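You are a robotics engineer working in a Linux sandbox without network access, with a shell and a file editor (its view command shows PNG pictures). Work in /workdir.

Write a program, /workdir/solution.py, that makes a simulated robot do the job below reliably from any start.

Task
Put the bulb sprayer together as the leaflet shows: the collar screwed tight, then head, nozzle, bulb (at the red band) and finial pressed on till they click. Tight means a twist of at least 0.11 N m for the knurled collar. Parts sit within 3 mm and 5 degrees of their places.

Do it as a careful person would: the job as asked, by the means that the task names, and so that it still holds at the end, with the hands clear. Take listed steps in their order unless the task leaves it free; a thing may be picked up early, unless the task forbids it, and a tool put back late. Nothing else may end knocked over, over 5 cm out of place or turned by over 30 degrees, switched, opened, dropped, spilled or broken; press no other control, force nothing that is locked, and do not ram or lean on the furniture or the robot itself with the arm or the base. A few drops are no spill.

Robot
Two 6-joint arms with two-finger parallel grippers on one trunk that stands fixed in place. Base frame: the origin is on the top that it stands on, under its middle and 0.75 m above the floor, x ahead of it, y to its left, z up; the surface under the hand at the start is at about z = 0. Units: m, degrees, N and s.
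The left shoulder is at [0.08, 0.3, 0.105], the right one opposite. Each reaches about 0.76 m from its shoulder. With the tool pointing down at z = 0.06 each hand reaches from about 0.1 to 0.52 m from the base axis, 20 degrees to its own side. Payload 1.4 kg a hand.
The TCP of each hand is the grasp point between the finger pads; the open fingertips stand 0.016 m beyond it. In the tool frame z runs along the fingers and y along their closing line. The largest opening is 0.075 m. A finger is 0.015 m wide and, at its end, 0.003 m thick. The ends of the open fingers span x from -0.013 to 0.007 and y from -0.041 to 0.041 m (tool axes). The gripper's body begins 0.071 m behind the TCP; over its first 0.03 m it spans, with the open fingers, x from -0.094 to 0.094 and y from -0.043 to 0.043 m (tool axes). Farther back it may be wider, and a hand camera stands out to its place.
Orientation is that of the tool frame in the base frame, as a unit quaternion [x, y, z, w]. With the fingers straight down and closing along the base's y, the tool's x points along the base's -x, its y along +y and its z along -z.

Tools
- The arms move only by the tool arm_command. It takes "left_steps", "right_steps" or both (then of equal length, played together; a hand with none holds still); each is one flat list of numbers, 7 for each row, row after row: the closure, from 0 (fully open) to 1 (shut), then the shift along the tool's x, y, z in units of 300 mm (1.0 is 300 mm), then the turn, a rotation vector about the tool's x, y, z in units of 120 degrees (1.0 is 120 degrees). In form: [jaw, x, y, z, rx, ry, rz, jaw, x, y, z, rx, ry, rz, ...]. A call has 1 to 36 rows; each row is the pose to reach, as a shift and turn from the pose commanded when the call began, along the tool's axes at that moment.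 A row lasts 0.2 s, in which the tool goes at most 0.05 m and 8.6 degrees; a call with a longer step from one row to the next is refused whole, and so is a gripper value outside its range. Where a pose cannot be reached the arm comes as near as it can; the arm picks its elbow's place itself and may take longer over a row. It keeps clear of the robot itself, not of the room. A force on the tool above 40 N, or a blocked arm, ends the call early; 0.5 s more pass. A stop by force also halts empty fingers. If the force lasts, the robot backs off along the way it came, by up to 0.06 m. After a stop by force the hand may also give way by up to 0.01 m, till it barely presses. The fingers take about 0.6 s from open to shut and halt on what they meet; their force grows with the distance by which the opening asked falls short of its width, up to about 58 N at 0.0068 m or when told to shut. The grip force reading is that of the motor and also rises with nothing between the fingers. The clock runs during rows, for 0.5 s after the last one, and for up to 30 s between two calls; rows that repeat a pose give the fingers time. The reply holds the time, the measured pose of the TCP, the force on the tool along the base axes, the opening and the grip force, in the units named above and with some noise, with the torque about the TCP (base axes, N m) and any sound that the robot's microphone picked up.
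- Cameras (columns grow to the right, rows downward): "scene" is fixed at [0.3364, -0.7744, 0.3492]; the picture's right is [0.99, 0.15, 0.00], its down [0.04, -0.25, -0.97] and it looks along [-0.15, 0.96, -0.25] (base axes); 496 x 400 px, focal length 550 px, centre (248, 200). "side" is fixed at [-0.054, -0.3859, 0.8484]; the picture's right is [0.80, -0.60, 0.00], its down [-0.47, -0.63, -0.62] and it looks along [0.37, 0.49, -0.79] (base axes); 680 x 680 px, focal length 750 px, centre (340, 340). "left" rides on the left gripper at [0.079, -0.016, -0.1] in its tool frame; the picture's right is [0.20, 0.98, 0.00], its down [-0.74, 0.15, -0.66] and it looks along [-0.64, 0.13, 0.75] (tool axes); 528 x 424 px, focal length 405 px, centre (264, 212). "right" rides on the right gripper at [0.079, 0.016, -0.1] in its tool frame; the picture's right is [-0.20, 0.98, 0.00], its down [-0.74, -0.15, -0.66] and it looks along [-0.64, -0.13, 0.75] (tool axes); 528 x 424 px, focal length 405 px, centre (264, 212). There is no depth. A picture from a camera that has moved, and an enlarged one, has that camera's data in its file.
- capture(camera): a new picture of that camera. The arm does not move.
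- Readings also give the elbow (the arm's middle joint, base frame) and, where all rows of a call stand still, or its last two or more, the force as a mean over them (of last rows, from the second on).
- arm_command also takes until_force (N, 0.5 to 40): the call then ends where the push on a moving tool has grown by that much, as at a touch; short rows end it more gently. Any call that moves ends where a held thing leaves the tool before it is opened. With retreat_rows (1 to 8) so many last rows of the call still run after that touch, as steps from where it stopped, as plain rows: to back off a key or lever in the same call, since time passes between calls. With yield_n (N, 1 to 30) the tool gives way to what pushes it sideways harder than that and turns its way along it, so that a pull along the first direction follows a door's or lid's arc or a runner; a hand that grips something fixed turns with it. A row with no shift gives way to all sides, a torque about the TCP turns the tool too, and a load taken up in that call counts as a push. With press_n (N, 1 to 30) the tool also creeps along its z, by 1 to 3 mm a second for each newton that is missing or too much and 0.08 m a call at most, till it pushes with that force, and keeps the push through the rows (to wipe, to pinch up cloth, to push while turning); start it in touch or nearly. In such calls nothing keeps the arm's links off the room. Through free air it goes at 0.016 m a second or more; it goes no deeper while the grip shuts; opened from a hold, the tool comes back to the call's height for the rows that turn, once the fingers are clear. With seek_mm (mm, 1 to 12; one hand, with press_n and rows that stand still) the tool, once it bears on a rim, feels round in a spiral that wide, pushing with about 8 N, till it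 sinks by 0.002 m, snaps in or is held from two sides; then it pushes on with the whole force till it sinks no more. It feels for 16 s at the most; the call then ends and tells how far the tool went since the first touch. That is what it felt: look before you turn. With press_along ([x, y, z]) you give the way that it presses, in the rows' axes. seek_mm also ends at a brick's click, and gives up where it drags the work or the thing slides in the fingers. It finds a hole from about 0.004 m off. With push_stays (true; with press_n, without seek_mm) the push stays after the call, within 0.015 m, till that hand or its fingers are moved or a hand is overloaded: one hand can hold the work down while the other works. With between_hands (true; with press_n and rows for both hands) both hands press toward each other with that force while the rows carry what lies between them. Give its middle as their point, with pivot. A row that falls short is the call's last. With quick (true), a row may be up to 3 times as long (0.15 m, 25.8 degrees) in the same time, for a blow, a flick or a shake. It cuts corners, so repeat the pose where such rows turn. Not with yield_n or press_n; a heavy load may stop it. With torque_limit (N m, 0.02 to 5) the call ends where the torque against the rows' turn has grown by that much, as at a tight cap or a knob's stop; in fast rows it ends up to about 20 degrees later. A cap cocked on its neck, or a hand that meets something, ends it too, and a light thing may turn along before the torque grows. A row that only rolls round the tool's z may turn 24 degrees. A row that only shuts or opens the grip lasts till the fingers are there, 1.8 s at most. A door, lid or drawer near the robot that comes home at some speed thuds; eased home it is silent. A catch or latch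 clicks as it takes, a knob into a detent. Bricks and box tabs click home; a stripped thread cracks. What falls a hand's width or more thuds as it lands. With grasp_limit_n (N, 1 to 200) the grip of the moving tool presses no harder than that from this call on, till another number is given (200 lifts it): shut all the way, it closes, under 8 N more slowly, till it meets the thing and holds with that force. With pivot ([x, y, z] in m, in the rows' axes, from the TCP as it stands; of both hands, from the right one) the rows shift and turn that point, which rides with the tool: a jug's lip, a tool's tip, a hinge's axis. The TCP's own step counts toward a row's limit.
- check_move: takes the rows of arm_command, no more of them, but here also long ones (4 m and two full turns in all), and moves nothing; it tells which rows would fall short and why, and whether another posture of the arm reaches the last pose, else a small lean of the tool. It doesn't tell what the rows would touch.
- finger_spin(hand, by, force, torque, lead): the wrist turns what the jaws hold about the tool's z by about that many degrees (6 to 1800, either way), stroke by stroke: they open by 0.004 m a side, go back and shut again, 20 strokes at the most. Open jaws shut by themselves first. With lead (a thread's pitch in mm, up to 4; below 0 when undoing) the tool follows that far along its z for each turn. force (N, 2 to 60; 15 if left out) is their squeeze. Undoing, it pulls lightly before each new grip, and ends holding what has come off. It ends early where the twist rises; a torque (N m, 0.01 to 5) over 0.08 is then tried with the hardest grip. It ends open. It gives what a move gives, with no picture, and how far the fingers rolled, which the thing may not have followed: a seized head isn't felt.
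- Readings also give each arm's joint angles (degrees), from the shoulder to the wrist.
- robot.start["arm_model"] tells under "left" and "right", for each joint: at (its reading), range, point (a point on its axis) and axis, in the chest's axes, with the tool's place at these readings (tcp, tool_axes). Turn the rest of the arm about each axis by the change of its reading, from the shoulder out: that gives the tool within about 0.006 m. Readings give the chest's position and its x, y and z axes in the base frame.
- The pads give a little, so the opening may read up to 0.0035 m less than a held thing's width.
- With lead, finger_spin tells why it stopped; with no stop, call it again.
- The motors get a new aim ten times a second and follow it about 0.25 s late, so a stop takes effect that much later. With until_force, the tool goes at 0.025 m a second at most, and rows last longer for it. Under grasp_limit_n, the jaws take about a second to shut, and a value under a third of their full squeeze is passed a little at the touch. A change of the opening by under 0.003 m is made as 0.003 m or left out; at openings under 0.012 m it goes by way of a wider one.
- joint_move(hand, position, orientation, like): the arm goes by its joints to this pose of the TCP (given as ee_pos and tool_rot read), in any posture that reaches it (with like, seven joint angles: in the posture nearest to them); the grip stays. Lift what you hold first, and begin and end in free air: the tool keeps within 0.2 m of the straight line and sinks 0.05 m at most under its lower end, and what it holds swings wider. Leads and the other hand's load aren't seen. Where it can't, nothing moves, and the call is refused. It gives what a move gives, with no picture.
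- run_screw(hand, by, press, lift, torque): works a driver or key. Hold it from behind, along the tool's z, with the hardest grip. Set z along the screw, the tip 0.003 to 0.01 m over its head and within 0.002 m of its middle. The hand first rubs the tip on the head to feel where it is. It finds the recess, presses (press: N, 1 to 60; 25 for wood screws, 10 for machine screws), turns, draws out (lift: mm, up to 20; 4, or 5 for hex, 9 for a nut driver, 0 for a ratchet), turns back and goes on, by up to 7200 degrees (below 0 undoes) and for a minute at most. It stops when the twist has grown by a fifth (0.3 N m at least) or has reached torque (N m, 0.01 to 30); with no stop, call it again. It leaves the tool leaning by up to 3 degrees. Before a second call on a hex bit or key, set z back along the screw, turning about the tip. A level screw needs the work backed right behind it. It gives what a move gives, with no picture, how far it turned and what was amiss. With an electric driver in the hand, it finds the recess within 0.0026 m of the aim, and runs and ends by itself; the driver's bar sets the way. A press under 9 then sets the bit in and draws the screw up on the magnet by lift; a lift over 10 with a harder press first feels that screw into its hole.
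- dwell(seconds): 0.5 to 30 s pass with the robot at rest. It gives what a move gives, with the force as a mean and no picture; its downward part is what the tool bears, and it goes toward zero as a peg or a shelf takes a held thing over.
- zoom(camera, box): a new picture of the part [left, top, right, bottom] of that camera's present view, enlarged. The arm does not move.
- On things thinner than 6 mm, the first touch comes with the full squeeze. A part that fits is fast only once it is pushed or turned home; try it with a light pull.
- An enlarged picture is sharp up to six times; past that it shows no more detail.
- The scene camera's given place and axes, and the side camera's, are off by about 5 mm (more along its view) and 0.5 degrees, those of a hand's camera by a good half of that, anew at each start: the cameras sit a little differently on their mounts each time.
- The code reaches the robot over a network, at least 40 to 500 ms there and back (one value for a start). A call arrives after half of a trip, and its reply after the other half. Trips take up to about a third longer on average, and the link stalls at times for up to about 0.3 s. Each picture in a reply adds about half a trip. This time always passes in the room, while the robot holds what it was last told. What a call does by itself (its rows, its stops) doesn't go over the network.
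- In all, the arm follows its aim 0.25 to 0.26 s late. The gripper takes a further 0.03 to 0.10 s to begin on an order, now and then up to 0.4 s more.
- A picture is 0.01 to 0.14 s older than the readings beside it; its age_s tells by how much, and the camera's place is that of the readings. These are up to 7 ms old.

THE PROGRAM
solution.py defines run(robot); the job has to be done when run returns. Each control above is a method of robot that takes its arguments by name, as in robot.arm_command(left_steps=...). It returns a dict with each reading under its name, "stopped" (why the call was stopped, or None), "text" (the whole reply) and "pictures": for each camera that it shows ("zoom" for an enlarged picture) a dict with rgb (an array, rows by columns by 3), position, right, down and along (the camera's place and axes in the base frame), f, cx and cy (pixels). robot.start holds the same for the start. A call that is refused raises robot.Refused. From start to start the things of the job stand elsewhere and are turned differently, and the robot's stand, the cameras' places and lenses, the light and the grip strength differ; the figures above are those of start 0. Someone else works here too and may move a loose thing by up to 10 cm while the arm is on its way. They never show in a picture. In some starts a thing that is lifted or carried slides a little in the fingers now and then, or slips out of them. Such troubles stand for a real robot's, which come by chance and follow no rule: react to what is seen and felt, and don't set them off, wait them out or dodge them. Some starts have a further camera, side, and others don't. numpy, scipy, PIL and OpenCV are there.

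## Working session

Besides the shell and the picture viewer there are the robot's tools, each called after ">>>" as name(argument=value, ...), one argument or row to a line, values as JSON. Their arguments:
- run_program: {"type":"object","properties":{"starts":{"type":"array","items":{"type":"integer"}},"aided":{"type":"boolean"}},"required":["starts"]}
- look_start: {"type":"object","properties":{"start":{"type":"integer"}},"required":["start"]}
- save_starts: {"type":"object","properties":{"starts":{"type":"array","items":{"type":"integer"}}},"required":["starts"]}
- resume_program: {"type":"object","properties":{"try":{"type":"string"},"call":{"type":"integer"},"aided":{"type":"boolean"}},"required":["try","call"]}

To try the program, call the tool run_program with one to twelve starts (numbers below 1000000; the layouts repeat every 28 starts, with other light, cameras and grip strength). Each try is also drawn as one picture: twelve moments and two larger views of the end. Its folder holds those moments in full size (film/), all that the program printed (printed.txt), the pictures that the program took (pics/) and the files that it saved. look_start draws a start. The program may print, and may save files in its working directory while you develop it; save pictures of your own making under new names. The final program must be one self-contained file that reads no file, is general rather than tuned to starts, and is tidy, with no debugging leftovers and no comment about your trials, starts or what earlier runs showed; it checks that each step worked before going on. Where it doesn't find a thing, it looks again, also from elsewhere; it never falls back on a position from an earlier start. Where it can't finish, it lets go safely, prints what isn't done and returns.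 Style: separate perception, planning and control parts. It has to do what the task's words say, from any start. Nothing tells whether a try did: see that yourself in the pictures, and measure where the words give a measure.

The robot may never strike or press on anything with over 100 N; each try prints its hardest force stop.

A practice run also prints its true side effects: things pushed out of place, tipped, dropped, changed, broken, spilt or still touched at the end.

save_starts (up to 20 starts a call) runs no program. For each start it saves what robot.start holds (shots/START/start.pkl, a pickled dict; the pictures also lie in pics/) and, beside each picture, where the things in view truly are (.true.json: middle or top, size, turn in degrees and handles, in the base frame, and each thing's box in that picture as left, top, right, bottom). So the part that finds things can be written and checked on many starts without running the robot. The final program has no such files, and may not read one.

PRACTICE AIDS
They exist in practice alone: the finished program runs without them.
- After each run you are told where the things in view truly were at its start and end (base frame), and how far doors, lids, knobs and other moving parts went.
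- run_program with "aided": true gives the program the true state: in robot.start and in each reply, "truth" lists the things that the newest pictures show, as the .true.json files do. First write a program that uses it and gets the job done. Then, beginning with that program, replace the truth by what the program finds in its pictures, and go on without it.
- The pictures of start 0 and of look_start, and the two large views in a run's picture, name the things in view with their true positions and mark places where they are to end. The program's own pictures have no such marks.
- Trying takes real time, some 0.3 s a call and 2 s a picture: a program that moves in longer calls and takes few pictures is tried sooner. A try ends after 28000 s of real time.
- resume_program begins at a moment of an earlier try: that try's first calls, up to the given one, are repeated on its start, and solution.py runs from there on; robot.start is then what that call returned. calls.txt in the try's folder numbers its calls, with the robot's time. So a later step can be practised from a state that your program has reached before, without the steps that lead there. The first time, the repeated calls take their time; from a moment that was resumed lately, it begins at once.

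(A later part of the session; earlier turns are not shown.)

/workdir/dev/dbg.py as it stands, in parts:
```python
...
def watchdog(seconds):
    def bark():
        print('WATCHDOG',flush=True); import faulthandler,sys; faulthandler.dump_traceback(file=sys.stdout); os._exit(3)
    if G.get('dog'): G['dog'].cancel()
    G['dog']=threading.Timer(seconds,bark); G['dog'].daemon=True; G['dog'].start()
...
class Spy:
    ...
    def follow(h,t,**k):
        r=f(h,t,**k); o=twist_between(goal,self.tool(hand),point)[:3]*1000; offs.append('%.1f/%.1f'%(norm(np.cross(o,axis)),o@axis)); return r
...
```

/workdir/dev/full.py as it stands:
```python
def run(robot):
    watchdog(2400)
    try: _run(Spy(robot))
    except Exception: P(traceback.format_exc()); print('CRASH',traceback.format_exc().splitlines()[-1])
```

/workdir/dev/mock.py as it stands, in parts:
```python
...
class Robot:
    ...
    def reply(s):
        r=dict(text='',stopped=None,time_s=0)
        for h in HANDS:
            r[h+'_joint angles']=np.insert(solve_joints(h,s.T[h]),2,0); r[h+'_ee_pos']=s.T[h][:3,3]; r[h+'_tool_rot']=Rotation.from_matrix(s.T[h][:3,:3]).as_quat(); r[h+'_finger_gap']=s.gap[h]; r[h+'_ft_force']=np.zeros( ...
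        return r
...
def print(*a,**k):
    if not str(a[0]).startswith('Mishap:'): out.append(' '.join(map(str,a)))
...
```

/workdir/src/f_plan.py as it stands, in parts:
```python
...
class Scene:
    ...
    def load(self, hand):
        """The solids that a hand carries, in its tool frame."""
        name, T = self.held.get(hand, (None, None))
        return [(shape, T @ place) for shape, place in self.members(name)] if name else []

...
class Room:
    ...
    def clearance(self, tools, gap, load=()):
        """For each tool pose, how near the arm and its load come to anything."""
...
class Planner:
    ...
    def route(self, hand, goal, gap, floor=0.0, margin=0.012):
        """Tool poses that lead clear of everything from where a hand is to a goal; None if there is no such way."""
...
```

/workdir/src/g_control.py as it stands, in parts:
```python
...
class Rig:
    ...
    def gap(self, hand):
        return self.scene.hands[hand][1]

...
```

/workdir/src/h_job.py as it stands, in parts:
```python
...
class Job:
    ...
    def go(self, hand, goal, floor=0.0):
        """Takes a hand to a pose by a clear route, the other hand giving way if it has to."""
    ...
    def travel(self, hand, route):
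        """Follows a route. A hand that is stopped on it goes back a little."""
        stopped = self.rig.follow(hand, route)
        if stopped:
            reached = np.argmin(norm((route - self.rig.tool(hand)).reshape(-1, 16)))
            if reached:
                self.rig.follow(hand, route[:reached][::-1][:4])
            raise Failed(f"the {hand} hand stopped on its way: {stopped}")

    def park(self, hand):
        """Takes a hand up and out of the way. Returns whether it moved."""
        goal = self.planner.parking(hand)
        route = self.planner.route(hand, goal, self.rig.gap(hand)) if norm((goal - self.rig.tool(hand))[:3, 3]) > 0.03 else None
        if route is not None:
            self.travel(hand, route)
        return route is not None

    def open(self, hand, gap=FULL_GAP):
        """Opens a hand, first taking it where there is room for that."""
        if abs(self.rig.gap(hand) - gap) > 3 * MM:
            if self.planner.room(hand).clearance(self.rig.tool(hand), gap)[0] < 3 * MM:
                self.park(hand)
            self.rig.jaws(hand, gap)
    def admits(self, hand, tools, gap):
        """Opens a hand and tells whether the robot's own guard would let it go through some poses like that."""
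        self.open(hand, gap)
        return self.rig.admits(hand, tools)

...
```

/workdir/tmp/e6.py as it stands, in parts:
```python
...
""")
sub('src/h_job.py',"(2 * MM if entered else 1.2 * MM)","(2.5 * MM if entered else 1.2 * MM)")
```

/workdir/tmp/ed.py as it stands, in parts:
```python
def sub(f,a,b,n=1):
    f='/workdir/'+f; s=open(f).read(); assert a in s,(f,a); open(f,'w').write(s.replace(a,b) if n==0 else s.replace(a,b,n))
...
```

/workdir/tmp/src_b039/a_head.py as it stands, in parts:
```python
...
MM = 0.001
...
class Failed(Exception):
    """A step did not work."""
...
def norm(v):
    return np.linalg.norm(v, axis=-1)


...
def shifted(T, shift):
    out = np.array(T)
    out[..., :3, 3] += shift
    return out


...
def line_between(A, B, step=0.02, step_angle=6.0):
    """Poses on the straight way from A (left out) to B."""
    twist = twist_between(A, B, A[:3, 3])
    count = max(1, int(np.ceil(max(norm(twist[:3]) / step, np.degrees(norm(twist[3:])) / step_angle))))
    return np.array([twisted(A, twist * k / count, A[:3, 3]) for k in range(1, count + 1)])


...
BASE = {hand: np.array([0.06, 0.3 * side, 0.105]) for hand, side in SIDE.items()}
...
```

```bash
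cd /workdir; grep -vE "cand " runs/041_start3/log.txt | cut -c1-220 | head -50; echo ======;  grep -vE "cand " runs/041_start31/log.txt | cut -c1-220 | head -70; ls runs/041_start3 runs/041_start31
```

```text
  locate flacon 0.79 [257.3  73.1   9. ] 16
  locate head 0.76 [ 147.4 -118.9   11.7] 16
  locate collar 0.79 [330.8 187.4   9. ] 16
  locate finial 0.49 [129.  270.8   6.3] 16
  locate finial 0.49 [129.  270.8   6.3] 16
  locate ring 0.77 [195.5 -55.6   9. ] 16
== checkpoint survey call 38 real 69s
   cpu 7
   #40 check left hand would fall short: row 5, 6, 7 (row 5: the arm would meet the robot's body; short by 0.008 m and 4.0 degrees; no clear posture reaches the last pose from here; it does with the tool turned by [2.0, 
   #41 check left hand would fall short: row 5, 6, 7 (row 5: the arm would meet the robot's body; short by 0.023 m and 8.0 degrees; no clear posture reaches the last pose from here; it does with the tool turned by [-11.0
   #42 check left hand would fall short: row 5, 6, 7 (row 5: the arm would meet the robot's body; short by 0.021 m and 7.0 degrees; no clear posture reaches the last pose from here)
   #43 check left hand would fall short: row 5, 6, 7 (row 5: the arm would meet the robot's body; short by 0.013 m and 6.0 degrees; no clear posture reaches the last pose from here; it does with the tool turned by [-2.0,
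   #44 check left hand would fall short: row 5, 6, 7 (row 5: the arm would meet the robot's body; short by 0.018 m and 5.0 degrees; no clear posture reaches the last pose from here; it does with the tool turned by [-8.0,
   #45 check left hand would fall short: row 5, 6, 7 (row 5: the arm would meet the robot's body; short by 0.018 m and 5.0 degrees; no clear posture reaches the last pose from here; it does with the tool turned by [-8.0,
   #46 check left hand would fall short: row 5, 6, 7 (row 5: the arm would meet the robot's body; short by 0.015 m and 5.0 degrees; another posture of the arm reaches the last pose)
   #47 check left hand would fall short: row 5, 6, 7 (row 5: the arm would meet the robot's body; short by 0.017 m and 6.0 degrees; no clear posture reaches the last pose from here; it does with the tool turned by [-7.0,
   #48 check left hand would fall short: row 5, 6, 7 (row 5: the arm would meet the robot's body; short by 0.009 m and 4.0 degrees; no clear posture reaches the last pose from here; it does with the tool turned by [-5.0,
   #49 check left hand would fall short: row 5, 6, 7 (row 5: the arm would meet the robot's body; short by 0.013 m and 3.0 degrees; no clear posture reaches the last pose from here; it does with the tool turned by [-13.0
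   #50 check left hand would fall short: row 5, 6 (row 5: the arm would meet the robot's body; short by 0.01 m and 3.0 degrees; another posture of the arm reaches the last pose)
natural pick: False
   #52 check left hand would fall short: row 5, 7, 8 (row 5: the arm would meet the robot's body; short by 0.009 m and 2.0 degrees; no clear posture reaches the last pose from here; it does with the tool turned by [-7.0,
   #53 check left hand would fall short: row 5, 7, 8 (row 5: the arm would meet the robot's body; short by 0.008 m and 2.0 degrees; another posture of the arm reaches the last pose)
   #54 check left hand would fall short: row 5, 7, 8 (row 5: the arm would meet the robot's body; short by 0.009 m and 2.0 degrees; no clear posture reaches the last pose from here; it does with the tool turned by [-8.0,
   #55 check left hand would fall short: row 5, 7, 8 (row 5: the arm would meet the robot's body; short by 0.007 m and 2.0 degrees; no clear posture reaches the last pose from here; it does with the tool turned by [-10.0
   #56 check left hand would fall short: row 5, 7, 8 (row 5: the arm would meet the robot's body; short by 0.006 m and 2.0 degrees; no clear posture reaches the last pose from here; it does with the tool turned by [-9.0,
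   #57 check left hand would fall short: row 5, 6 (row 5: the arm would meet the robot's body; short by 0.003 m and 1.0 degrees; another posture of the arm reaches the last pose)
   #58 check left hand would fall short: row 5, 6, 7, 8 (row 5: the arm would meet the robot's body; short by 0.006 m and 2.0 degrees; another posture of the arm reaches the last pose)
   #59 check left hand would fall short: row 5, 6, 7, 8 (row 5: the arm would meet the robot's body; short by 0.007 m and 2.0 degrees; another posture of the arm reaches the last pose)
   #60 check left hand would fall short: row 5, 6, 7, 8 (row 5: the arm would meet the robot's body; short by 0.009 m and 2.0 degrees; no clear posture reaches the last pose from here; it does with the tool turned by [-9
   #61 check left hand would fall short: row 5, 7, 8 (row 5: the arm would meet the robot's body; short by 0.006 m and 2.0 degrees; another posture of the arm reaches the last pose)
   #62 check left hand would fall short: row 5, 6, 7, 8 (row 5: the arm would meet the robot's body; short by 0.003 m and 1.0 degrees; another posture of the arm reaches the last pose)
   #63 check left hand would fall short: row 5, 7, 8 (row 5: the arm would meet the robot's body; short by 0.008 m and 2.0 degrees; another posture of the arm reaches the last pose)
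   #64 check left hand would fall short: row 5, 6, 7, 8 (row 5: the arm would meet the robot's body; short by 0.01 m and 3.0 degrees; no clear posture reaches the last pose from here; it does with the tool turned by [-8.
   #65 check left hand would fall short: row 5, 6, 7, 8 (row 5: the arm would meet the robot's body; short by 0.006 m and 2.0 degrees; another posture of the arm reaches the last pose)
   #66 check left hand would fall short: row 5, 6, 7, 8 (row 5: the arm would meet the robot's body; short by 0.003 m and 1.0 degrees; another posture of the arm reaches the last pose)
   #67 check every row is in reach
   #68 112s arm_command {} l F[2.  2.2 0.2] T[-0.06, 0.02, -0.05] gap6.0  left hand out of reach, approached as far as the arm can: row 14 (row 14: the arm would meet the robot's body; short by 0.003 m and 1.0 degrees)
  fit023 finial d[ 1.9 -0.5 -0.1] a0.8 s0.24 c0.53; views
MISHAP #69 Lost('the finial is not where it was') | recheck:2002 < shove:2087 < f:2470
== checkpoint mishap69 call 69 real 92s
  locate finial 0.51 [127.4 271.1   6.3] 4
  locate finial 0.51 [127.4 271.1   6.3] 4
   #82 check left hand would fall short: row 5, 7, 8 (row 5: the arm would meet the robot's body; short by 0.007 m and 2.0 degrees; another posture of the arm reaches the last pose)
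   #83 check left hand would fall short: row 5, 7, 8 (row 5: the arm would meet the robot's body; short by 0.008 m and 2.0 degrees; no clear posture reaches the last pose from here; it does with the tool turned by [-8.0,
   #84 check left hand would fall short: row 5, 7, 8 (row 5: the arm would meet the robot's body; short by 0.008 m and 2.0 degrees; no clear posture reaches the last pose from here; it does with the tool turned by [-9.0,
   #85 check left hand would fall short: row 5, 7, 8 (row 5: the arm would meet the robot's body; short by 0.007 m and 2.0 degrees; no clear posture reaches the last pose from here; it does with the tool turned by [-8.0,
   #86 check left hand would fall short: row 5 (row 5: the arm would meet the robot's body; short by 0.005 m and 1.0 degrees; another posture of the arm reaches the last pose)
   #87 check left hand would fall short: row 5, 7, 8 (row 5: the arm would meet the robot's body; short by 0.006 m and 2.0 degrees; another posture of the arm reaches the last pose)
   #88 check left hand would fall short: row 5, 7, 8 (row 5: the arm would meet the robot's body; short by 0.009 m and 3.0 degrees; no clear posture reaches the last pose from here; it does with the tool turned by [-11.0
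   #89 check left hand would fall short: row 5, 6, 7, 8 (row 5: the arm would meet the robot's body; short by 0.004 m and 1.0 degrees; another posture of the arm reaches the last pose)
======
  locate flacon 0.82 [257.3  71.9   9. ] 16
  locate head 0.78 [ 147.7 -119.4   11.7] 16
  locate collar 0.80 [331.6 186.3   9. ] 16
  locate finial 0.59 [129.6 269.5  10.5] 16
  locate ring 0.81 [195.9 -56.1   9. ] 16
== checkpoint survey call 36 real 56s
   cpu 7
   #39 check left hand would fall short: row 5, 6, 7 (row 5: the arm would meet the robot's body; short by 0.02 m and 7.0 degrees; no clear posture reaches the last pose from here; it does with the tool turned by [-11.0,
   #40 check left hand would fall short: row 5, 6, 7 (row 5: the arm would meet the robot's body; short by 0.018 m and 6.0 degrees; no clear posture reaches the last pose from here; it does with the tool turned by [-10.0
   #41 check left hand would fall short: row 5, 6, 7 (row 5: the arm would meet the robot's body; short by 0.011 m and 5.0 degrees; no clear posture reaches the last pose from here; it does with the tool turned by [-1.0,
   #42 check left hand would fall short: row 5, 6, 7 (row 5: the arm would meet the robot's body; short by 0.019 m and 5.0 degrees; no clear posture reaches the last pose from here; it does with the tool turned by [-8.0,
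   #43 check left hand would fall short: row 5, 6 (row 5: the arm would meet the robot's body; short by 0.012 m and 4.0 degrees; another posture of the arm reaches the last pose)
   #44 check left hand would fall short: row 5, 6 (row 5: the arm would meet the robot's body; short by 0.013 m and 4.0 degrees; another posture of the arm reaches the last pose)
   #45 check left hand would fall short: row 5, 6, 7 (row 5: the arm would meet the robot's body; short by 0.019 m and 4.0 degrees; no clear posture reaches the last pose from here; it does with the tool turned by [-7.0,
   #46 check left hand would fall short: row 5, 6, 7 (row 5: the arm would meet the robot's body; short by 0.015 m and 6.0 degrees; no clear posture reaches the last pose from here; it does with the tool turned by [-5.0,
   #47 check left hand would fall short: row 5, 6, 7 (row 5: the arm would meet the robot's body; short by 0.007 m and 3.0 degrees; another posture of the arm reaches the last pose)
   #48 check left hand would fall short: row 5, 6, 7 (row 5: the arm would meet the robot's body; short by 0.014 m and 3.0 degrees; no clear posture reaches the last pose from here; it does with the tool turned by [-3.0,
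   #49 check left hand would fall short: row 5, 6 (row 5: the arm would meet the robot's body; short by 0.009 m and 2.0 degrees; another posture of the arm reaches the last pose)
natural pick: False
   #51 check left hand would fall short: row 5, 6, 7, 8 (row 5: the arm would meet the robot's body; short by 0.01 m and 2.0 degrees; another posture of the arm reaches the last pose)
   #52 check left hand would fall short: row 5, 7 (row 5: the arm would meet the robot's body; short by 0.005 m and 1.0 degrees; another posture of the arm reaches the last pose)
   #53 check left hand would fall short: row 5, 7, 8 (row 5: the arm would meet the robot's body; short by 0.01 m and 3.0 degrees; no clear posture reaches the last pose from here; it does with the tool turned by [-10.0,
   #54 check left hand would fall short: row 5, 7, 8 (row 5: the arm would meet the robot's body; short by 0.009 m and 2.0 degrees; another posture of the arm reaches the last pose)
   #55 check left hand would fall short: row 5, 6, 7, 8 (row 5: the arm would meet the robot's body; short by 0.009 m and 2.0 degrees; another posture of the arm reaches the last pose)
   #56 check left hand would fall short: row 6 (row 6: the arm would meet the robot's body; short by 0.005 m and 0.0 degrees; another posture of the arm reaches the last pose)
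   #57 check left hand would fall short: row 5, 7, 8 (row 5: the arm would meet the robot's body; short by 0.008 m and 2.0 degrees; no clear posture reaches the last pose from here; it does with the tool turned by [-10.0
   #58 check left hand would fall short: row 5, 7, 8 (row 5: the arm would meet the robot's body; short by 0.006 m and 2.0 degrees; no clear posture reaches the last pose from here; it does with the tool turned by [-12.0
   #59 check every row is in reach
  fit020 finial d[-0.6 -0.3 -0.1] a1.2 s0.68 c0.65; views
  steer 0.2/3.4 0.4/0.9
  locate finial 0.58 [113.7 245.3  10.5] 4
== checkpoint shovefinial call 75 real 97s
   cpu 14
   #77 check left hand would fall short: row 5, 6, 7 (row 5: the arm would meet the robot's body; short by 0.007 m and 6.0 degrees; no clear posture reaches the last pose from here; it does with the tool turned by [-2.0,
   #78 check left hand would fall short: row 5, 6, 7 (row 5: the arm would meet the robot's body; short by 0.022 m and 16.0 degrees; no clear posture reaches the last pose from here)
   #79 check left hand would fall short: row 5, 6, 7 (row 5: the arm would meet the robot's body; short by 0.006 m and 3.0 degrees; no clear posture reaches the last pose from here; it does with the tool turned by [4.0, 
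   #80 check left hand would fall short: row 6, 7 (row 6: the arm would meet the robot's body; short by 0.017 m and 0.0 degrees; another posture of the arm reaches the last pose)
   #81 check left hand would fall short: row 5, 6, 7 (row 5: the arm would meet the robot's body; short by 0.006 m and 4.0 degrees; another posture of the arm reaches the last pose)
   #82 check left hand would fall short: row 5, 6, 7 (row 5: the arm would meet the robot's body; short by 0.012 m and 6.0 degrees; no clear posture reaches the last pose from here; it does with the tool turned by [9.0, 
   #83 check left hand would fall short: row 5, 6, 7 (row 5: the arm would meet the robot's body; short by 0.029 m and 15.0 degrees; no clear posture reaches the last pose from here)
   #84 check left hand would fall short: row 6, 7 (row 6: the arm would meet the robot's body; short by 0.016 m and 0.0 degrees; no clear posture reaches the last pose from here; it does with the tool turned by [10.0, 27
   #85 check left hand would fall short: row 5, 6, 7 (row 5: the arm would meet the robot's body; short by 0.01 m and 6.0 degrees; no clear posture reaches the last pose from here; it does with the tool turned by [-6.0, 
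   #86 check left hand would fall short: row 5, 6, 7 (row 5: the arm would meet the robot's body; short by 0.032 m and 22.0 degrees; no clear posture reaches the last pose from here; it does with the tool turned by [10.0
   #87 check left hand would fall short: row 4, 5, 6, 7 (row 4: the arm would meet the robot's body; short by 0.007 m and 6.0 degrees; no clear posture reaches the last pose from here)
   #88 check left hand would fall short: row 4, 5, 6, 7 (row 4: the arm would meet the robot's body; short by 0.021 m and 17.0 degrees; no clear posture reaches the last pose from here)
   #89 check left hand would fall short: row 4, 5, 6, 7 (row 4: the arm would meet the robot's body; short by 0.014 m and 12.0 degrees; no clear posture reaches the last pose from here)
   #90 check left hand would fall short: row 4, 5, 6, 7 (row 4: the arm would meet the robot's body; short by 0.028 m and 22.0 degrees; no clear posture reaches the last pose from here)
   #91 check left hand would fall short: row 5, 6, 7 (row 5: the arm would meet the robot's body; short by 0.003 m and 1.0 degrees; another posture of the arm reaches the last pose)
   #92 check left hand would fall short: row 5, 6, 7 (row 5: the arm would meet the robot's body; short by 0.004 m and 2.0 degrees; another posture of the arm reaches the last pose)
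   #93 check left hand would fall short: row 5, 6, 7 (row 5: the arm would meet the robot's body; short by 0.028 m and 13.0 degrees; no clear posture reaches the last pose from here; it does with the tool turned by [1.0,
   #94 check left hand would fall short: row 5, 6, 7 (row 5: the arm would meet the robot's body; short by 0.014 m and 6.0 degrees; another posture of the arm reaches the last pose)
   #95 check left hand would fall short: row 5, 6, 7 (row 5: the arm would meet the robot's body; short by 0.016 m and 9.0 degrees; no clear posture reaches the last pose from here; it does with the tool turned by [-10.0
   #96 check left hand would fall short: row 5, 6, 7 (row 5: the arm would meet the robot's body; short by 0.006 m and 3.0 degrees; another posture of the arm reaches the last pose)
   #97 check left hand would fall short: row 4, 5, 6, 7 (row 4: the arm would meet the robot's body; short by 0.014 m and 14.0 degrees; no clear posture reaches the last pose from here)
   #98 check left hand would fall short: row 4, 5, 6, 7 (row 4: the arm would meet the robot's body; short by 0.027 m and 25.0 degrees; no clear posture reaches the last pose from here)
   #99 check left hand would fall short: row 4, 5, 6, 7 (row 4: the arm would meet the robot's body; short by 0.02 m and 19.0 degrees; no clear posture reaches the last pose from here)
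   #101 check left hand would fall short: row 5, 6, 7, 8 (row 5: the arm would meet the robot's body; short by 0.025 m and 8.0 degrees; another posture of the arm reaches the last pose)
   #102 check left hand would fall short: row 5, 6, 7, 8 (row 5: the arm would meet the robot's body; short by 0.009 m and 4.0 degrees; no clear posture reaches the last pose from here)
   #103 check left hand would fall short: row 5, 6, 7, 8 (row 5: the arm would meet the robot's body; short by 0.007 m and 3.0 degrees; no clear posture reaches the last pose from here)
   #104 check left hand would fall short: row 5, 6, 7 (row 5: the arm would meet the robot's body; short by 0.029 m and 11.0 degrees; another posture of the arm reaches the last pose)
   #105 check left hand would fall short: row 5, 6, 7, 8 (row 5: the arm would meet the robot's body; short by 0.007 m and 3.0 degrees; no clear posture reaches the last pose from here)
   #106 check left hand would fall short: row 5, 6, 7, 8 (row 5: the arm would meet the robot's body; short by 0.014 m and 7.0 degrees; no clear posture reaches the last pose from here)
   #107 check left hand would fall short: row 5, 6 (row 5: the arm would meet the robot's body; short by 0.018 m and 7.0 degrees; another posture of the arm reaches the last pose)
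   #108 check left hand would fall short: row 5, 6, 7, 8 (row 5: the arm would meet the robot's body; short by 0.008 m and 3.0 degrees; no clear posture reaches the last pose from here)
   #109 check left hand would fall short: row 5, 6 (row 5: the arm would meet the robot's body; short by 0.02 m and 9.0 degrees; another posture of the arm reaches the last pose)
   #110 check left hand would fall short: row 5, 6, 7 (row 5: the arm would meet the robot's body; short by 0.036 m and 22.0 degrees; another posture of the arm reaches the last pose)
   #111 check left hand would fall short: row 5, 6 (row 5: the arm would meet the robot's body; short by 0.023 m and 10.0 degrees; another posture of the arm reaches the last pose)
   #112 check left hand would fall short: row 5, 6, 7, 8 (row 5: the arm would meet the robot's body; short by 0.005 m and 2.0 degrees; no clear posture reaches the last pose from here)
   #113 check left hand would fall short: row 6, 7, 8 (row 6: the arm would meet the robot's body; short by 0.004 m and 0.0 degrees; no clear posture reaches the last pose from here)
   #114 check left hand would fall short: row 7, 8 (row 7: the arm would meet the robot's body; short by 0.004 m and 0.0 degrees; no clear posture reaches the last pose from here)
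runs/041_start3:
calls.txt
ck_mishap101.pkl
ck_mishap188.pkl
ck_mishap299.pkl
ck_mishap300.pkl
ck_mishap301.pkl
ck_mishap69.pkl
ck_survey.pkl
film
film.png
fit023_finial.jpg
fit032_finial.jpg
fit113_finial.jpg
log.txt
pics
printed.txt
solution.py
survey.pkl
views_finial_111.pkl
views_finial_119.pkl
views_finial_120.pkl
views_finial_142.pkl
views_finial_166.pkl
views_finial_197.pkl
views_finial_198.pkl
views_finial_219.pkl
views_finial_242.pkl
views_finial_264.pkl
views_finial_288.pkl
views_finial_79.pkl
views_finial_80.pkl

runs/041_start31:
calls.txt
ck_fetchfinial.pkl
ck_mishap200.pkl
ck_mishap230.pkl
ck_mishap325.pkl
ck_shovefinial.pkl
ck_survey.pkl
film
film.png
fit020_finial.jpg
fit026_finial.jpg
fit043_finial.jpg
fit054_finial.jpg
fit101_finial.jpg
fit142_finial.jpg
log.txt
pics
printed.txt
solution.py
survey.pkl
views_finial_180.pkl
views_finial_181.pkl
views_finial_210.pkl
views_finial_211.pkl
views_finial_240.pkl
views_finial_241.pkl
views_finial_263.pkl
views_finial_286.pkl
views_finial_308.pkl
views_finial_336.pkl
views_finial_337.pkl
views_finial_358.pkl
views_finial_381.pkl
views_finial_404.pkl
views_finial_75.pkl
```

```bash
cd /workdir; sed -n 80,170p src/f_plan.py; sed -n 210,350p src/f_plan.py; sed -n 496,599p src/f_plan.py
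```

```text
def covering_balls(hand, tool):
    return balls(ball_centres(hand, chain(hand, np.nan_to_num(solve_joints(hand, tool)))), ARM_BALLS[hand][2])


class Room:
    """What one arm has to keep clear of. `other` is the other hand's pose and gap, if it counts."""

    NEAR, LEEWAY = 0.035, 7 * MM
    EASEL_FOOT, EASEL_LEAN = 0.012, 26.0
    UNSEEN_BOARD = pose([0.25, 0, BOARD_TOP])

    def __init__(self, scene, hand, other=None, skip=(), floor=0.0):
        self.hand, self.floor = hand, floor
        self.board = self.UNSEEN_BOARD if scene.board is None else scene.board
        carried = [scene.held[hand][0]] if hand in scene.held else []
        groups = [balls(apply(T, shape.skin[:, :3])) for shape, T in scene.solids([*skip, *carried])]
        groups += [balls(apply(self.board, points)) for points in FIXTURES] + [MAST]
        if other is not None:
            groups += [covering_balls(OTHER[hand], other[0]) + np.outer(ARM_MARGINS, [0, 0, 0, 1]),
                       balls(apply(other[0], gripper_points(round(other[1], 3), 6 * MM)), 1 * MM)]
        self.groups = [(self._bound(group), group) for group in groups]

    @staticmethod
    def _bound(group):
        middle = group[:, :3].mean(0)
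        return balls([middle], (norm(group[:, :3] - middle) + group[:, 3]).max())

    def ground(self, points):
        """Distance of points from the table, the board and the leaflet's easel behind it."""
        local = (points - self.board[:3, 3]) @ self.board[:3, :3]
        lean = np.radians(self.EASEL_LEAN)
        easel = (BOARD_HALF[0] + self.EASEL_FOOT - local[..., 0]) * np.cos(lean) + points[..., 2] * np.sin(lean)
        return np.minimum(np.minimum(points[..., 2] - self.floor, easel), box_distance(local, [*-BOARD_HALF, -1], [*BOARD_HALF, 0]))

    def clearance(self, tools, gap, load=()):
        """For each tool pose, how near the arm and its load come to anything."""
        tools = np.reshape(tools, (-1, 4, 4))
        links, _, radii = ARM_BALLS[self.hand]
        centres = ball_centres(self.hand, chain(self.hand, np.nan_to_num(solve_joints(self.hand, tools))))
        outline = np.vstack([gripper_points(round(gap, 3), 0.04)] + [apply(T, shape.hull) for shape, T in load])
        least = np.minimum(self.ground(outline @ tools[:, :3, :3].transpose(0, 2, 1) + tools[:, None, :3, 3]).min(1),
                           (self.ground(centres) + self.floor - radii)[:, links > 0].min(1))

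        def from_hand(rows, points):
            local = (points - tools[rows, None, :3, 3]) @ tools[rows, :3, :3]
            return np.min([gripper_distance(local, gap)] + [shape.distance((local - T[:3, 3]) @ T[:3, :3]) for shape, T in load], axis=0)

        def from_arm(rows, things):
            apart = cdist(centres[rows].reshape(-1, 3), things[:, :3]).reshape(-1, len(radii), len(things))
            return (np.minimum((apart - (radii + ARM_MARGINS)[:, None])[:, links > 0].min(1), from_hand(rows, things[:, :3])) - things[:, 3]).min(1)

        every, own = np.arange(len(tools)), links < 3
        from_self = np.minimum(from_hand(every, centres[:, own]), norm(centres[:, own] - centres[:, -1:]) - radii[-1]) - radii[own]
        least = np.minimum(least, from_self.min(1) + self.LEEWAY)
        for bound, things in self.groups:
            rows = every[from_arm(every, bound) < np.minimum(least, self.NEAR)]
            if len(rows):
                least[rows] = np.minimum(least[rows], from_arm(rows, things))
        return np.minimum(least, self.NEAR)


@dataclass
class Grip:
    """A place to pinch a part: its height along the part's axis, the width there and the angles (about the
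    axis) at which the jaws may close. `leans` are the least, best and most angles between the tool and the
    axis with which the part can be put on; above 0 the camera is on the side of the part's top."""
    height: float
    width: float
    leans: tuple = ()
    spins: tuple = tuple(range(0, 360, 15))


GRIPS = {"flacon": [Grip(72 * MM, 19.4 * MM), Grip(76 * MM, 27.4 * MM)],
         "ring": [Grip(6 * MM, 33 * MM, (-30, 0, 30))],
         "tube": [Grip(12 * MM, 9.2 * MM, (-40, 0, 40))],
         "collar": [Grip(9 * MM, 27.4 * MM, (0, 0, 0))],
         "head": [Grip(CROSS_HEIGHT, 2 * CROSS_HALF, (-80, 55, 80), (90, 270)),
                  *[Grip(7 * MM, 18 * MM, (), (spin, spin + 180)) for spin in range(0, 180, 15)]],
         "nozzle": [Grip(22 * MM, 13 * MM, (-115, -90, -65)), Grip(24.5 * MM, 13 * MM, (-115, -90, -65))],
         "bulb": [Grip(21 * MM, 12.4 * MM, (65, 90, 115))],
         "finial": [Grip(13.2 * MM, 17 * MM, (-80, 55, 80))]}
# Where the other hand holds the sprayer against a sideways push: in line with it, on the head's far side.
BRACES = {"nozzle": (SEATS["bulb"], Grip(3.5 * MM, 15 * MM)), "bulb": (SEATS["nozzle"], Grip(17 * MM, 13 * MM))}
PAD_DEPTHS = np.array([4, 8, 10, 11.5, 13.2]) * MM
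JAW_ROOM, STANDOFF, HOVER = 6 * MM, 0.04, 8 * MM
SHOVE, SHOVE_GAP = 0.055, 6 * MM
FRONT, FRONT_TOLERANCE, REGRASP_COST = 195.0, 20.0, 3.0


    skew: float = 0.0


class Planner:
    """Chooses grasps, viewpoints and routes. It works with true poses and moves nothing."""

    def __init__(self, scene, calibration, lenses):
        self.scene, self.calibration, self.lenses = scene, calibration, lenses
        self.random = np.random.default_rng(1)
        self._grasps = {}

    def margin(self, hand, tools):
        return joint_margin(self.calibration.rough_joints(hand, tools))

    def room(self, hand, **options):
        return Room(self.scene, hand, self.scene.hands[OTHER[hand]], **options)

    def _alone(self, hand, **options):
        """An arm's room when the other one is parked."""
        return Room(self.scene, hand, (self.parking(OTHER[hand]), FULL_GAP), **options)

    # ---- routes

    def _within_reach(self, hand, tools):
        """The poses, bent where need be to keep off the joints' stops."""
        read = self.calibration.rough_joints(hand, tools)
        return forward(hand, np.nan_to_num(solve_joints(hand, tools) - read + np.clip(read, JOINT_LOW + 3, JOINT_HIGH - 3)))

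    @staticmethod
    def _sweep(hand, a, b):
        """Joint angles from a (left out) to b, a row's length apart."""
        rough = forward(hand, np.linspace(a, b, 9))
        steps = norm(np.diff(rough[:, :3, 3], axis=0)), Rotation.from_matrix(inverse(rough[:-1, :3, :3]) @ rough[1:, :3, :3]).magnitude()
        return np.linspace(a, b, int(8 * max(steps[0].max() / 0.025, np.degrees(steps[1].max()) / 7)) + 2)[1:]

    def _search(self, hand, starts, goals, free_part):
        """Grows a tree of joint angles from each end till the two meet. Returns the corners of the way, or None."""
        trees = [[[q] for q in starts], [[q] for q in goals]]

        def grow(tree, target):
            way = min(tree, key=lambda way: norm((way[-1] - target) * [1, 1, 0.8, 0.5, 0.4, 0.25]))
            line = self._sweep(hand, way[-1], target)
            count = free_part(line)
            if count:
                tree.append(way + [line[count - 1]])
            return count == len(line)

        for k in range(160):
            tree, other = trees[k % 2], trees[1 - k % 2]
            target = tree[self.random.integers(len(tree))][-1] + self.random.normal(size=6) * [25, 20, 20, 30, 30, 40]
            grow(tree, np.clip(target, np.maximum(JOINT_LOW, [-100, -90, 30, -90, 0, -120]) + 8, JOINT_HIGH - 8))
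            if grow(other, tree[-1][-1]):
                corners = trees[0][-1] + trees[1][-1][-2::-1]
                short = [0]
                while short[-1] < len(corners) - 1:
                    lines = ((j, self._sweep(hand, corners[short[-1]], corners[j])) for j in range(len(corners) - 1, short[-1] + 1, -1))
                    short.append(next((j for j, line in lines if free_part(line) == len(line)), short[-1] + 1))
                return [corners[j] for j in short]
        return None

    def route(self, hand, goal, gap, floor=0.0, margin=0.012):
        """Tool poses that lead clear of everything from where a hand is to a goal; None if there is no such way."""
        room, load, start = self.room(hand, floor=floor), self.scene.load(hand), self.scene.hands[hand][0]
        ends = room.clearance([start, goal], gap, load)
        if ends[1] < min(0, ends[0]) or self.margin(hand, goal) < 0:
            return None

        def exits(T, clear):
            found, back = [T[None]], -T[:3, 2]
            for shift in (0.03 * Z, 0.06 * Z, 0.11 * Z, 0.035 * back, 0.07 * back, -0.05 * X):
                line = line_between(T, shifted(T, shift), 0.015)
                if np.isfinite(solve_joints(hand, line)).all():
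                    line = self._within_reach(hand, line)
                    if room.clearance(line, gap, load).min() > min(clear, 3 * MM) - 0.5 * MM:
                        found.append(np.vstack([T[None], line]))
            return [(solve_joints(hand, line[-1]), line) for line in found]

        def free_part(joints):
            tools = forward(hand, joints)
            wanted = [c - 0.5 * MM + 0.3 * norm(tools[:, :3, 3] - T[:3, 3]) for c, T in zip(ends, (start, goal))]
            return np.argmin(np.r_[room.clearance(tools, gap, load) > np.minimum(np.minimum(*wanted), margin), False])

        outs, ins = exits(start, ends[0]), exits(goal, ends[1])
        pairs = sorted(itertools.product(outs, ins), key=lambda pair: len(pair[0][1]) + len(pair[1][1]))
        corners = next(([a, b] for (a, _), (b, _) in pairs if free_part(line := self._sweep(hand, a, b)) == len(line)), None)
        corners = corners or self._search(hand, [q for q, _ in outs], [q for q, _ in ins], free_part)
        if corners is None:
            return None
        out, back = (next(line for q, line in side if q is corner) for side, corner in ((outs, corners[0]), (ins, corners[-1])))
        legs = [out[1:]] + [forward(hand, self._sweep(hand, a, b)) for a, b in zip(corners, corners[1:])]
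        return np.vstack([np.vstack([leg, leg[-1:]]) for leg in legs] + [back[-2::-1]])

    @staticmethod
    def parking(hand):
        return forward(hand, np.array([-5, -25, 105, 55, 90, 0.0]))

    # ---- viewpoints

    def _lookouts(self, hand, targets, distances, elevations):
        """Random tool poses within reach from which a hand's camera has each target in its picture."""
        draw = functools.partial(self.random.uniform, size=len(targets))
        R = turn(Z, draw(0, 360)) @ turn(Y, 90 + draw(*elevations)) @ turn(Z, draw(0, 360))
        cameras = pose(targets - R[:, :, 2] * draw(*distances)[:, None], R @ turn(X, draw(-16, 8)) @ turn(Y, draw(-20, 20)))
        tools = cameras @ inverse(self.calibration.mount[hand])
        return tools[self.margin(hand, tools) > 8]

    def eye(self, hand, tool, **traits):
        eye = Eye(self.lenses[hand], tool @ self.calibration.mount[hand])
        vars(eye).update(traits)
        return self.scene.block(eye, hand, tool)

    def shown(self, hand, tool, points, solids=()):
        """Which points a hand's camera would show."""
        eye = self.eye(hand, tool)
        seen = eye.shows(eye.project(points), 12)
        seen[seen] = ~hidden(eye, points[seen], solids)
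        return seen

    def survey(self, hand, points, wanted, count, floor):
        """Viewpoints from which a hand sees most of the points; `wanted` weighs them and shrinks for those seen."""
        targets = points[self.random.choice(len(points), 4000, p=wanted / wanted.sum())]
        for distances, elevations in (((0.2, 0.34), (45, 90)), ((0.24, 0.45), (25, 90))):
            tools = self._lookouts(hand, targets, distances, elevations)
            tools = tools[self._alone(hand, floor=floor).clearance(tools, FULL_GAP) > 0.025][:120] if len(tools) else tools
            if len(tools) >= 8 * count:
                break
        if len(tools) < count:
            return []
        cameras = tools @ self.calibration.mount[hand]
        worth = np.array([self.shown(hand, tool, points) for tool in tools]) * ramp(cdist(cameras[:, :3, 3], points), 0.55, 0.3)
        chosen = []
        for _ in range(count):
            best = np.argmax(worth @ wanted)
            chosen.append(tools[best])
            wanted *= 1 - 0.7 * worth[best]
            worth[best] = 0
        ordered = [self.scene.hands[hand][0]]
        while chosen:
            ordered.append(chosen.pop(np.argmin([np.abs(solve_joints(hand, T) - solve_joints(hand, ordered[-1])).max() for T in chosen])))
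        return ordered[1:]

    def free_spots(self, name, wish, count, needed):
        """Places on the mat for a part, near a wished-for one and clear of other things by about `needed`."""
        grid = np.stack(np.meshgrid(np.arange(-0.08, 0.041, 0.01), np.arange(-0.22, 0.221, 0.01), [0]), -1).reshape(-1, 3)
        spots = apply(self.scene.board, grid)
        things = np.vstack([apply(T, shape.hull) for shape, T in self.scene.solids([name])] + [apply(self.scene.board, p) for p in FIXTURES])
        free = (cdist(spots[:, :2], things[:, :2]) - 0.3 * things[:, 2]).min(1) - SHAPES[name].radius * 0.7
        cost, found = norm(spots[:, :2] - wish[:2]) + 2 * np.maximum(needed - free, 0) + (free < 0), []
        for _ in range(count):
            found.append(spots[np.argmin(cost)])
            cost += norm(spots - found[-1]) < 0.06
        return found

    def move(self, name, goals, hands=HANDS):
        """The best grasp with which one hand can shift a part to one of the goals."""
        grasps, best = self.grasps(name), (np.inf, None)
        for hand in hands:
            takes = self._at_rest(hand, name, self.scene.poses[name]) + grasps.cost
            for extra, goal in goals:
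                costs = takes + extra + self._at_rest(hand, name, goal, np.isfinite(takes))
                k = np.argmin(costs)
                if costs[k] < best[0]:
                    best = costs[k], Pick(hand, grasps.tools[k], grasps.width[k], goal)
        if best[1] is None:
            raise Failed(f"no way to move the {name}")
        return best[1]

    def laying(self, hand):
        """A pose in which a hand can let go of what it holds: on the mat, or as little above it as the fingers allow."""
        (name, in_hand), gap = self.scene.held[hand], self.scene.hands[hand][1]
        tilt, spins = REST_TILTS[name][0], (0, 180) if name == "head" else range(0, 360, 20)
        spots = self.free_spots(name, np.array([0.24, 0.1 * SIDE[hand]]), 2, 0.03)
        ways = [(tilt, yaw, spin) for yaw in (range(0, 360, 20) if tilt else [0]) for spin in spins]
        ways += [(other, yaw, spin) for other in REST_TILTS[name][1:] for yaw in range(0, 360, 40) for spin in spins]
        poses = np.array([resting(name, spot, *way) for spot in spots for way in ways])
        tools = poses @ inverse(in_hand)
        lowest = (tools[:, 2, :3] @ gripper_points(round(gap + 2 * JAW_ROOM, 3), 0.04).T).min(1) + tools[:, 2, 3]
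        lifts = np.maximum(BOARD_TOP + 0.3 * MM - lowest, 0)
        costs = self.costs(self._alone(hand), shifted(tools, np.outer(lifts, Z)), gap, Z * STANDOFF, (tools[:, 2, 2] < -0.1) & (lifts < 0.015))
        if np.isinf(costs.min()):
            raise Failed(f"no place to lay the {name} down")
        unusual = np.array([way[0] != tilt for way in ways] * len(spots))
        best = np.argmin(costs + 4 * np.abs(tools[:, 2, 1]) + tools[:, 2, 2] + unusual + lifts / (3 * MM))
        return shifted(poses[best], Z * lifts[best])

    def picks(self, name):
        """Grasps with which to take a part, the best first and each unlike those before it. A grasp either puts the part on too,
        or is the first of a few that lay it down anew. Where there is no room to take it square on, it is taken askew."""
        grasps, rests = self.grasps(name), []
        ahead = {hand: self._on_seat(hand, name) + grasps.cost for hand in HANDS}
        lays, regrasps = dict.fromkeys(HANDS, np.full(len(grasps.kind), -1)), 0
        for skew in (0, 20, -20, 35, -35, 50, -50):
            takes = {hand: self._at_rest(hand, name, self.scene.skewed(name, skew)) for hand in HANDS}
            while min(costs.min() for costs in takes.values()) < np.inf:
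                hand = min(HANDS, key=lambda h: (takes[h] + ahead[h]).min())
                k = np.argmin(takes[hand] + ahead[hand])
                cost = takes[hand][k] + ahead[hand][k]
                if regrasps < 3 and cost > REGRASP_COST * (regrasps + 2):
                    rests, regrasps = rests or self._rests(name), regrasps + 1
                    onward = np.array([min((costs[h] + ahead[h]).min() for h in HANDS) for _, costs in rests]) + REGRASP_COST
                    for h in HANDS:
                        table = np.array([grasps.by_kind(costs[h]) for _, costs in rests]) + onward[:, None] + grasps.cost
                        lays[h], ahead[h] = np.where(table.min(0) < ahead[h], table.argmin(0), lays[h]), np.minimum(table.min(0), ahead[h])
                    continue
                if cost == np.inf:
                    break
                pick = Pick(hand, grasps.tools[k], grasps.width[k], skew=skew)
                if lays[hand][k] >= 0:
                    rest, costs = rests[lays[hand][k]]
                    laid = np.argmin(np.where(grasps.kind == grasps.kind[k], costs[hand], np.inf))
                    pick.lay = rest @ grasps.tools[laid] @ inverse(pick.grasp)
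                yield pick
                takes[hand][norm(grasps.tools[:, :3, :3].reshape(-1, 9) - pick.grasp[:3, :3].ravel()) < 0.15] = np.inf

    def _rests(self, name):
        """Poses in which a part could be laid on the mat, each with the cost of the ways to hold it there."""
        spots = [spot for side in (1, -1) for spot in self.free_spots(name, np.array([0.24, 0.1 * side]), 1, 0.03)]
        tilt = REST_TILTS[name][0]
        poses = [resting(name, spot, tilt, yaw) for spot in spots for yaw in (range(0, 360, 30) if tilt else [0])]
        if name in ("ring", "collar"):
            poses += [resting(name, spot, 90, yaw) for spot in spots for yaw in range(0, 360, 45)]
        return [(T, {hand: self._at_rest(hand, name, T) for hand in HANDS}) for T in poses]

    def shoves(self, name):
        """Strokes with which nearly shut fingertips can push a part over its top to where it is easier to take,
        the best first. Each is a hand, its first pose and the shift."""
        T, shape, found = self.scene.poses[name], SHAPES[name], []
        hull, middle, width = apply(T, shape.hull), apply(T, shape.centre), SHOVE_GAP - 2 * JAW_ROOM
        R = Rotation.from_quat(self.random.normal(size=(24000, 4))).as_matrix()
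        R = R[R[:, 2, 2] < -0.55]
        for hand, way in itertools.product(HANDS, turn(Z, np.arange(0, 360, 30)) @ self.scene.board[:3, 0]):
            room = self._alone(hand, skip=[name])
            if room.ground(hull + way * SHOVE).min() < room.ground(hull).min() - 2 * MM:
                continue
            firsts = pose(middle + way * (((hull - middle) @ way).min() - 0.013) - R[:, :, 2] * (FINGER_TIP - 2 * MM), R)
            costs = self.costs(self._alone(hand), firsts, width, Z * STANDOFF, shut=False)
            costs += self.costs(room, shifted(firsts, way * (SHOVE + 8 * MM)), width, -way * SHOVE, np.isfinite(costs), False)
            if np.isfinite(costs).any():
                from_feet = min(norm((middle + way * SHOVE - foot)[:2]) for foot in BASE.values())
                costs += min(self._at_rest(h, name, shifted(T, way * SHOVE)).min() for h in HANDS) + 6 * ramp(from_feet, 0.12, 0.06)
                found += [(costs[k], hand, firsts[k], way) for k in np.argsort(costs)[:40] if np.isfinite(costs[k])]
        for _, hand, first, way in sorted(found, key=lambda option: option[0]):
            above = shifted(first, Z * STANDOFF)
            if self.imagining(hand, above, SHOVE_GAP).shown(hand, above, hull).mean() > 0.7:
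                yield hand, first, way * (SHOVE + 8 * MM)
```

```bash
cd /workdir; for d in runs/039_* runs/03[5678]_*; do echo $d $(grep checkpoint $d/log.txt 2>/dev/null | tail -1) $(grep cpu $d/log.txt 2>/dev/null| tail -1) $(stat -c %y $d/log.txt $d/survey.pkl $d/film.png 2>/dev/null | cut -c12-19); done
python3 - <<'E'
import sys; sys.path.insert(0,'tmp')
from ed import *
import inspect; print(inspect.getsource(sub))
E
```

```text
runs/039_start102 == checkpoint fitfinial call 360 real 969s cpu 81 18:44:20 18:29:10 00:00:00
runs/039_start104 == checkpoint fitfinial call 423 real 1119s cpu 88 18:46:44 18:29:06 00:00:00
runs/039_start106 == checkpoint fitfinial call 419 real 1100s cpu 86 18:46:58 18:29:42 00:00:00
runs/039_start110 == checkpoint fitfinial call 450 real 1159s cpu 89 18:48:00 18:29:45 00:00:00
runs/039_start111 == checkpoint fitfinial call 380 real 1037s cpu 77 18:45:28 18:29:11 00:00:00
runs/039_start91 == checkpoint fitfinial call 357 real 1088s cpu 79 18:46:19 18:29:15 00:00:00
runs/039_start96 == checkpoint fitfinial call 345 real 898s cpu 78 18:43:37 18:29:39 00:00:00
runs/039_start97 == checkpoint fitfinial call 566 real 1400s cpu 144 18:51:53 18:29:36 00:00:00
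runs/035_start44 17:47:07 00:00:00
runs/036_start58 == checkpoint survey call 36 real 66s _persist(job,step,*a); save(job,step.__name__+''.join(a[1:])); P(' cpu %.0f'%time.process_time()) 17:51:46 17:51:36 00:00:00
runs/036_start59 == checkpoint survey call 37 real 72s _persist(job,step,*a); save(job,step.__name__+''.join(a[1:])); P(' cpu %.0f'%time.process_time()) 17:51:28 17:51:13 00:00:00
runs/036_start62 == checkpoint survey call 44 real 89s _persist(job,step,*a); save(job,step.__name__+''.join(a[1:])); P(' cpu %.0f'%time.process_time()) 17:51:42 17:51:19 00:00:00
runs/036_start72 == checkpoint survey call 37 real 71s _persist(job,step,*a); save(job,step.__name__+''.join(a[1:])); P(' cpu %.0f'%time.process_time()) 17:52:02 17:51:49 00:00:00
runs/036_start73 == checkpoint survey call 43 real 81s _persist(job,step,*a); save(job,step.__name__+''.join(a[1:])); P(' cpu %.0f'%time.process_time()) 17:52:07 17:51:46 00:00:00
runs/036_start78 == checkpoint survey call 60 real 102s _persist(job,step,*a); save(job,step.__name__+''.join(a[1:])); P(' cpu %.0f'%time.process_time()) 17:52:27 17:51:42 00:00:00
runs/036_start79 == checkpoint survey call 43 real 98s _persist(job,step,*a); save(job,step.__name__+''.join(a[1:])); P(' cpu %.0f'%time.process_time()) 17:51:54 17:51:26 00:00:00
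runs/036_start82 == checkpoint survey call 36 real 72s _persist(job,step,*a); save(job,step.__name__+''.join(a[1:])); P(' cpu %.0f'%time.process_time()) 17:51:36 17:51:21 00:00:00
runs/037_start58 == checkpoint fitfinial call 373 real 768s cpu 87 18:05:53 17:54:09 00:00:00
runs/037_start59 == checkpoint mishap397 call 397 real 724s cpu 62 18:05:43 17:54:38 00:00:00
runs/037_start62 == checkpoint fitfinial call 435 real 943s cpu 116 18:08:46 17:54:07 00:00:00
runs/037_start72 == checkpoint fitfinial call 486 real 1032s cpu 131 18:10:21 17:54:16 00:00:00
runs/037_start73 == checkpoint fitfinial call 451 real 928s cpu 91 18:08:38 17:54:16 00:00:00
runs/037_start78 == checkpoint mishap489 call 489 real 1073s cpu 77 18:11:45 17:54:36 00:00:00
runs/037_start79 == checkpoint fitfinial call 373 real 779s cpu 77 18:06:37 17:54:41 00:00:00
runs/037_start82 == checkpoint mishap536 call 536 real 1132s cpu 75 18:12:27 17:54:32 00:00:00
runs/038_start3 00:00:00
runs/038_start31 00:00:00
runs/038_start59 00:00:00
def sub(f,a,b,n=1):
    f='/workdir/'+f; s=open(f).read(); assert a in s,(f,a); open(f,'w').write(s.replace(a,b) if n==0 else s.replace(a,b,n))
```

```bash
cd /workdir; python3 - <<'E'
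import sys; sys.path.insert(0,'tmp')
from ed import *
sub('src/h_job.py','''            if reached:
                self.rig.follow(hand, route[:reached][::-1][:4])
            raise Failed(f"the {hand} hand stopped on its way: {stopped}")
''','''            if reached:
                self.rig.follow(hand, route[:reached][::-1][:4])
            elif not self.rig.reply["stopped"]:
                self.sidestep(hand)
            raise Failed(f"the {hand} hand stopped on its way: {stopped}")

    def sidestep(self, hand):
        """Takes a hand that the robot's own guard holds up a little aside, as far from its arm's foot as it may go."""
        tool, room = self.rig.tool(hand), self.planner.room(hand)
        ways = np.array([way / norm(way) for way in itertools.product((-1, 0, 1), (-1, 0, 1), (0, 1)) if any(way)])
        for way in ways[np.argsort(-ways @ (tool[:3, 3] - BASE[hand]))]:
            line = line_between(tool, shifted(tool, way * 0.04), 0.01)
            clear = room.clearance([tool, *line], self.rig.gap(hand), self.scene.load(hand))
            if clear.min() > min(clear[0], 3 * MM) - 0.5 * MM and self.rig.admits(hand, line):
                self.rig.follow(hand, line, until_force=9)
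                return
''')
sub('dev/full.py','watchdog(2400)','watchdog(1680)')
E
grep -n "^BASE" src/*.py; grep -n "def line_between" -A8 src/a_head.py; cat dev/mock.py | head -80; dev/mk.sh dev/dbg.py dev/x9.py dev/full.py
```

```text
src/a_head.py:114:BASE = {hand: np.array([0.06, 0.3 * side, 0.105]) for hand, side in SIDE.items()}
106:def line_between(A, B, step=0.02, step_angle=6.0):
107-    """Poses on the straight way from A (left out) to B."""
108-    twist = twist_between(A, B, A[:3, 3])
109-    count = max(1, int(np.ceil(max(norm(twist[:3]) / step, np.degrees(norm(twist[3:])) / step_angle))))
110-    return np.array([twisted(A, twist * k / count, A[:3, 3]) for k in range(1, count + 1)])
111-
112-
113-SIDE = {"left": 1, "right": -1}
114-BASE = {hand: np.array([0.06, 0.3 * side, 0.105]) for hand, side in SIDE.items()}
# dry run of the job's control flow with a perfect robot and blind perception:  mock.py LAYOUT|RUN_FOLDER [seed]
import os,sys
os.environ['OPENBLAS_NUM_THREADS']='1'
os.chdir('/workdir')
exec(open('tmp/p1.py').read().split("if __name__")[0])
arg=sys.argv[1]; seed=int(sys.argv[2]) if len(sys.argv)>2 else 0
_truth=truth
def truth(s):
    T={}
    for f in glob.glob(f'shots/{s}/pics/*.true.json'):
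        for t in json.load(open(f))['things']:
            if t['centre'][2]>-0.05: T[t['name'].split()[-1]]=t
    return T
class Robot:
    class Refused(Exception): pass
    def __init__(s):
        s.T={h:Planner.parking(h) for h in HANDS}; s.gap=dict.fromkeys(HANDS,FULL_GAP); s.width={h:0 for h in HANDS}; s.n=0; s.rows=0; s.start=dict(s.reply(),pictures=LENS)
    def reply(s):
        r=dict(text='',stopped=None,time_s=0)
        for h in HANDS:
            r[h+'_joint angles']=np.insert(solve_joints(h,s.T[h]),2,0); r[h+'_ee_pos']=s.T[h][:3,3]; r[h+'_tool_rot']=Rotation.from_matrix(s.T[h][:3,:3]).as_quat(); r[h+'_finger_gap']=s.gap[h]; r[h+'_ft_force']=np.zeros(3)
        return r
    def check_move(s,**k): return dict(text="every row is in reach")
    def arm_command(s,**k):
        s.n+=1
        for h in HANDS:
            if h+'_steps' in k:
                R=np.reshape(k[h+'_steps'],(-1,7)); assert 1<=len(R)<=36; s.rows+=len(R); last=np.eye(4)
                for r in R:
                    D=pose(r[1:4]*0.3,Rotation.from_rotvec(np.radians(r[4:]*120)).as_matrix()); d=inverse(last)@D; last=D
                    v=np.degrees(Rotation.from_matrix(d[:3,:3]).as_rotvec())
                    if norm(d[:3,3])>0.05 or norm(v)>8.6: print('   STEP TOO LONG',norm(d[:3,3]),v); raise s.Refused('long')
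                s.T[h]=s.T[h]@D; s.gap[h]=max((1-r[0])*FULL_GAP,s.width[h] if r[0]==1 else 0)
        return s.reply()
rb=Robot(); job=Job(rb); out=[]
if arg.isdigit(): sc,_=world(int(arg),seed); W=sc.poses; B=sc.board
else:
    st=pickle.load(open(arg,'rb')); W=st['poses']; B=st['board']
def survey(j):
    j.scene.board=B; j.scene.poses.update(W); j.rig.update()
STEPS[0]=('find',survey)
Job.recheck=lambda j,n,h: j.around(n,0.008)
def measure(j,h,n): j.scene.mating(h,n)
Job.measure=measure
PICK=[]; _take=Job.take
def take(j,n,p):
    PICK.append((n,p.__dict__)); rb.width[p.hand]=p.width; out.append(n[:3]+':'+desc(p,j.scene,n).replace('lean ','').replace(' tilt ','/')); _take(j,n,p)
Job.take=take
_gc=Job.grip_collar
def gc(j,h,t): rb.width[h]=COLLAR_WIDTH; out.append('gc%s%d'%(h[0],len(t))); return _gc(j,h,t)
Job.grip_collar=gc
def push(r,*a): r.clicks+=1
Rig.push=push
def screw(r,h,tools,*a): r.follow(h,tools); return job.turned>600
Rig.screw=screw
def locate(j,n,views=()): out.append('LOCATE '+n); j.doubted.discard(n)
Job.locate=locate
import traceback
def note(j,w,*a):
    if w=='mishap' and os.environ.get('DUMP'):
        pickle.dump(dict(cal=j.calibration.__dict__,scene=j.scene.__dict__,lens=LENS,pick=PICK[-1] if PICK else None),open('tmp/mock%s.pkl'%arg,'wb')); _p(arg,*out,a[0],flush=True); os._exit(0)
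    if w=='mishap': out.append('\n   MISHAP %s | %s\n'%(a[0],' < '.join('%s:%d'%(f.name,f.lineno) for f in traceback.extract_tb(a[0].__traceback__)[::-1][:4])))
Job.note=note
_J=Job; Job=lambda r: job
t0=time.time(); _p=print
def print(*a,**k):
    if not str(a[0]).startswith('Mishap:'): out.append(' '.join(map(str,a)))
try: run(rb)
except Exception: out.append(traceback.format_exc())
_p(arg,*out,'| calls %d rows %d %.0fs'%(rb.n,rb.rows,time.time()-t0),flush=True)
2509 solution.py
```

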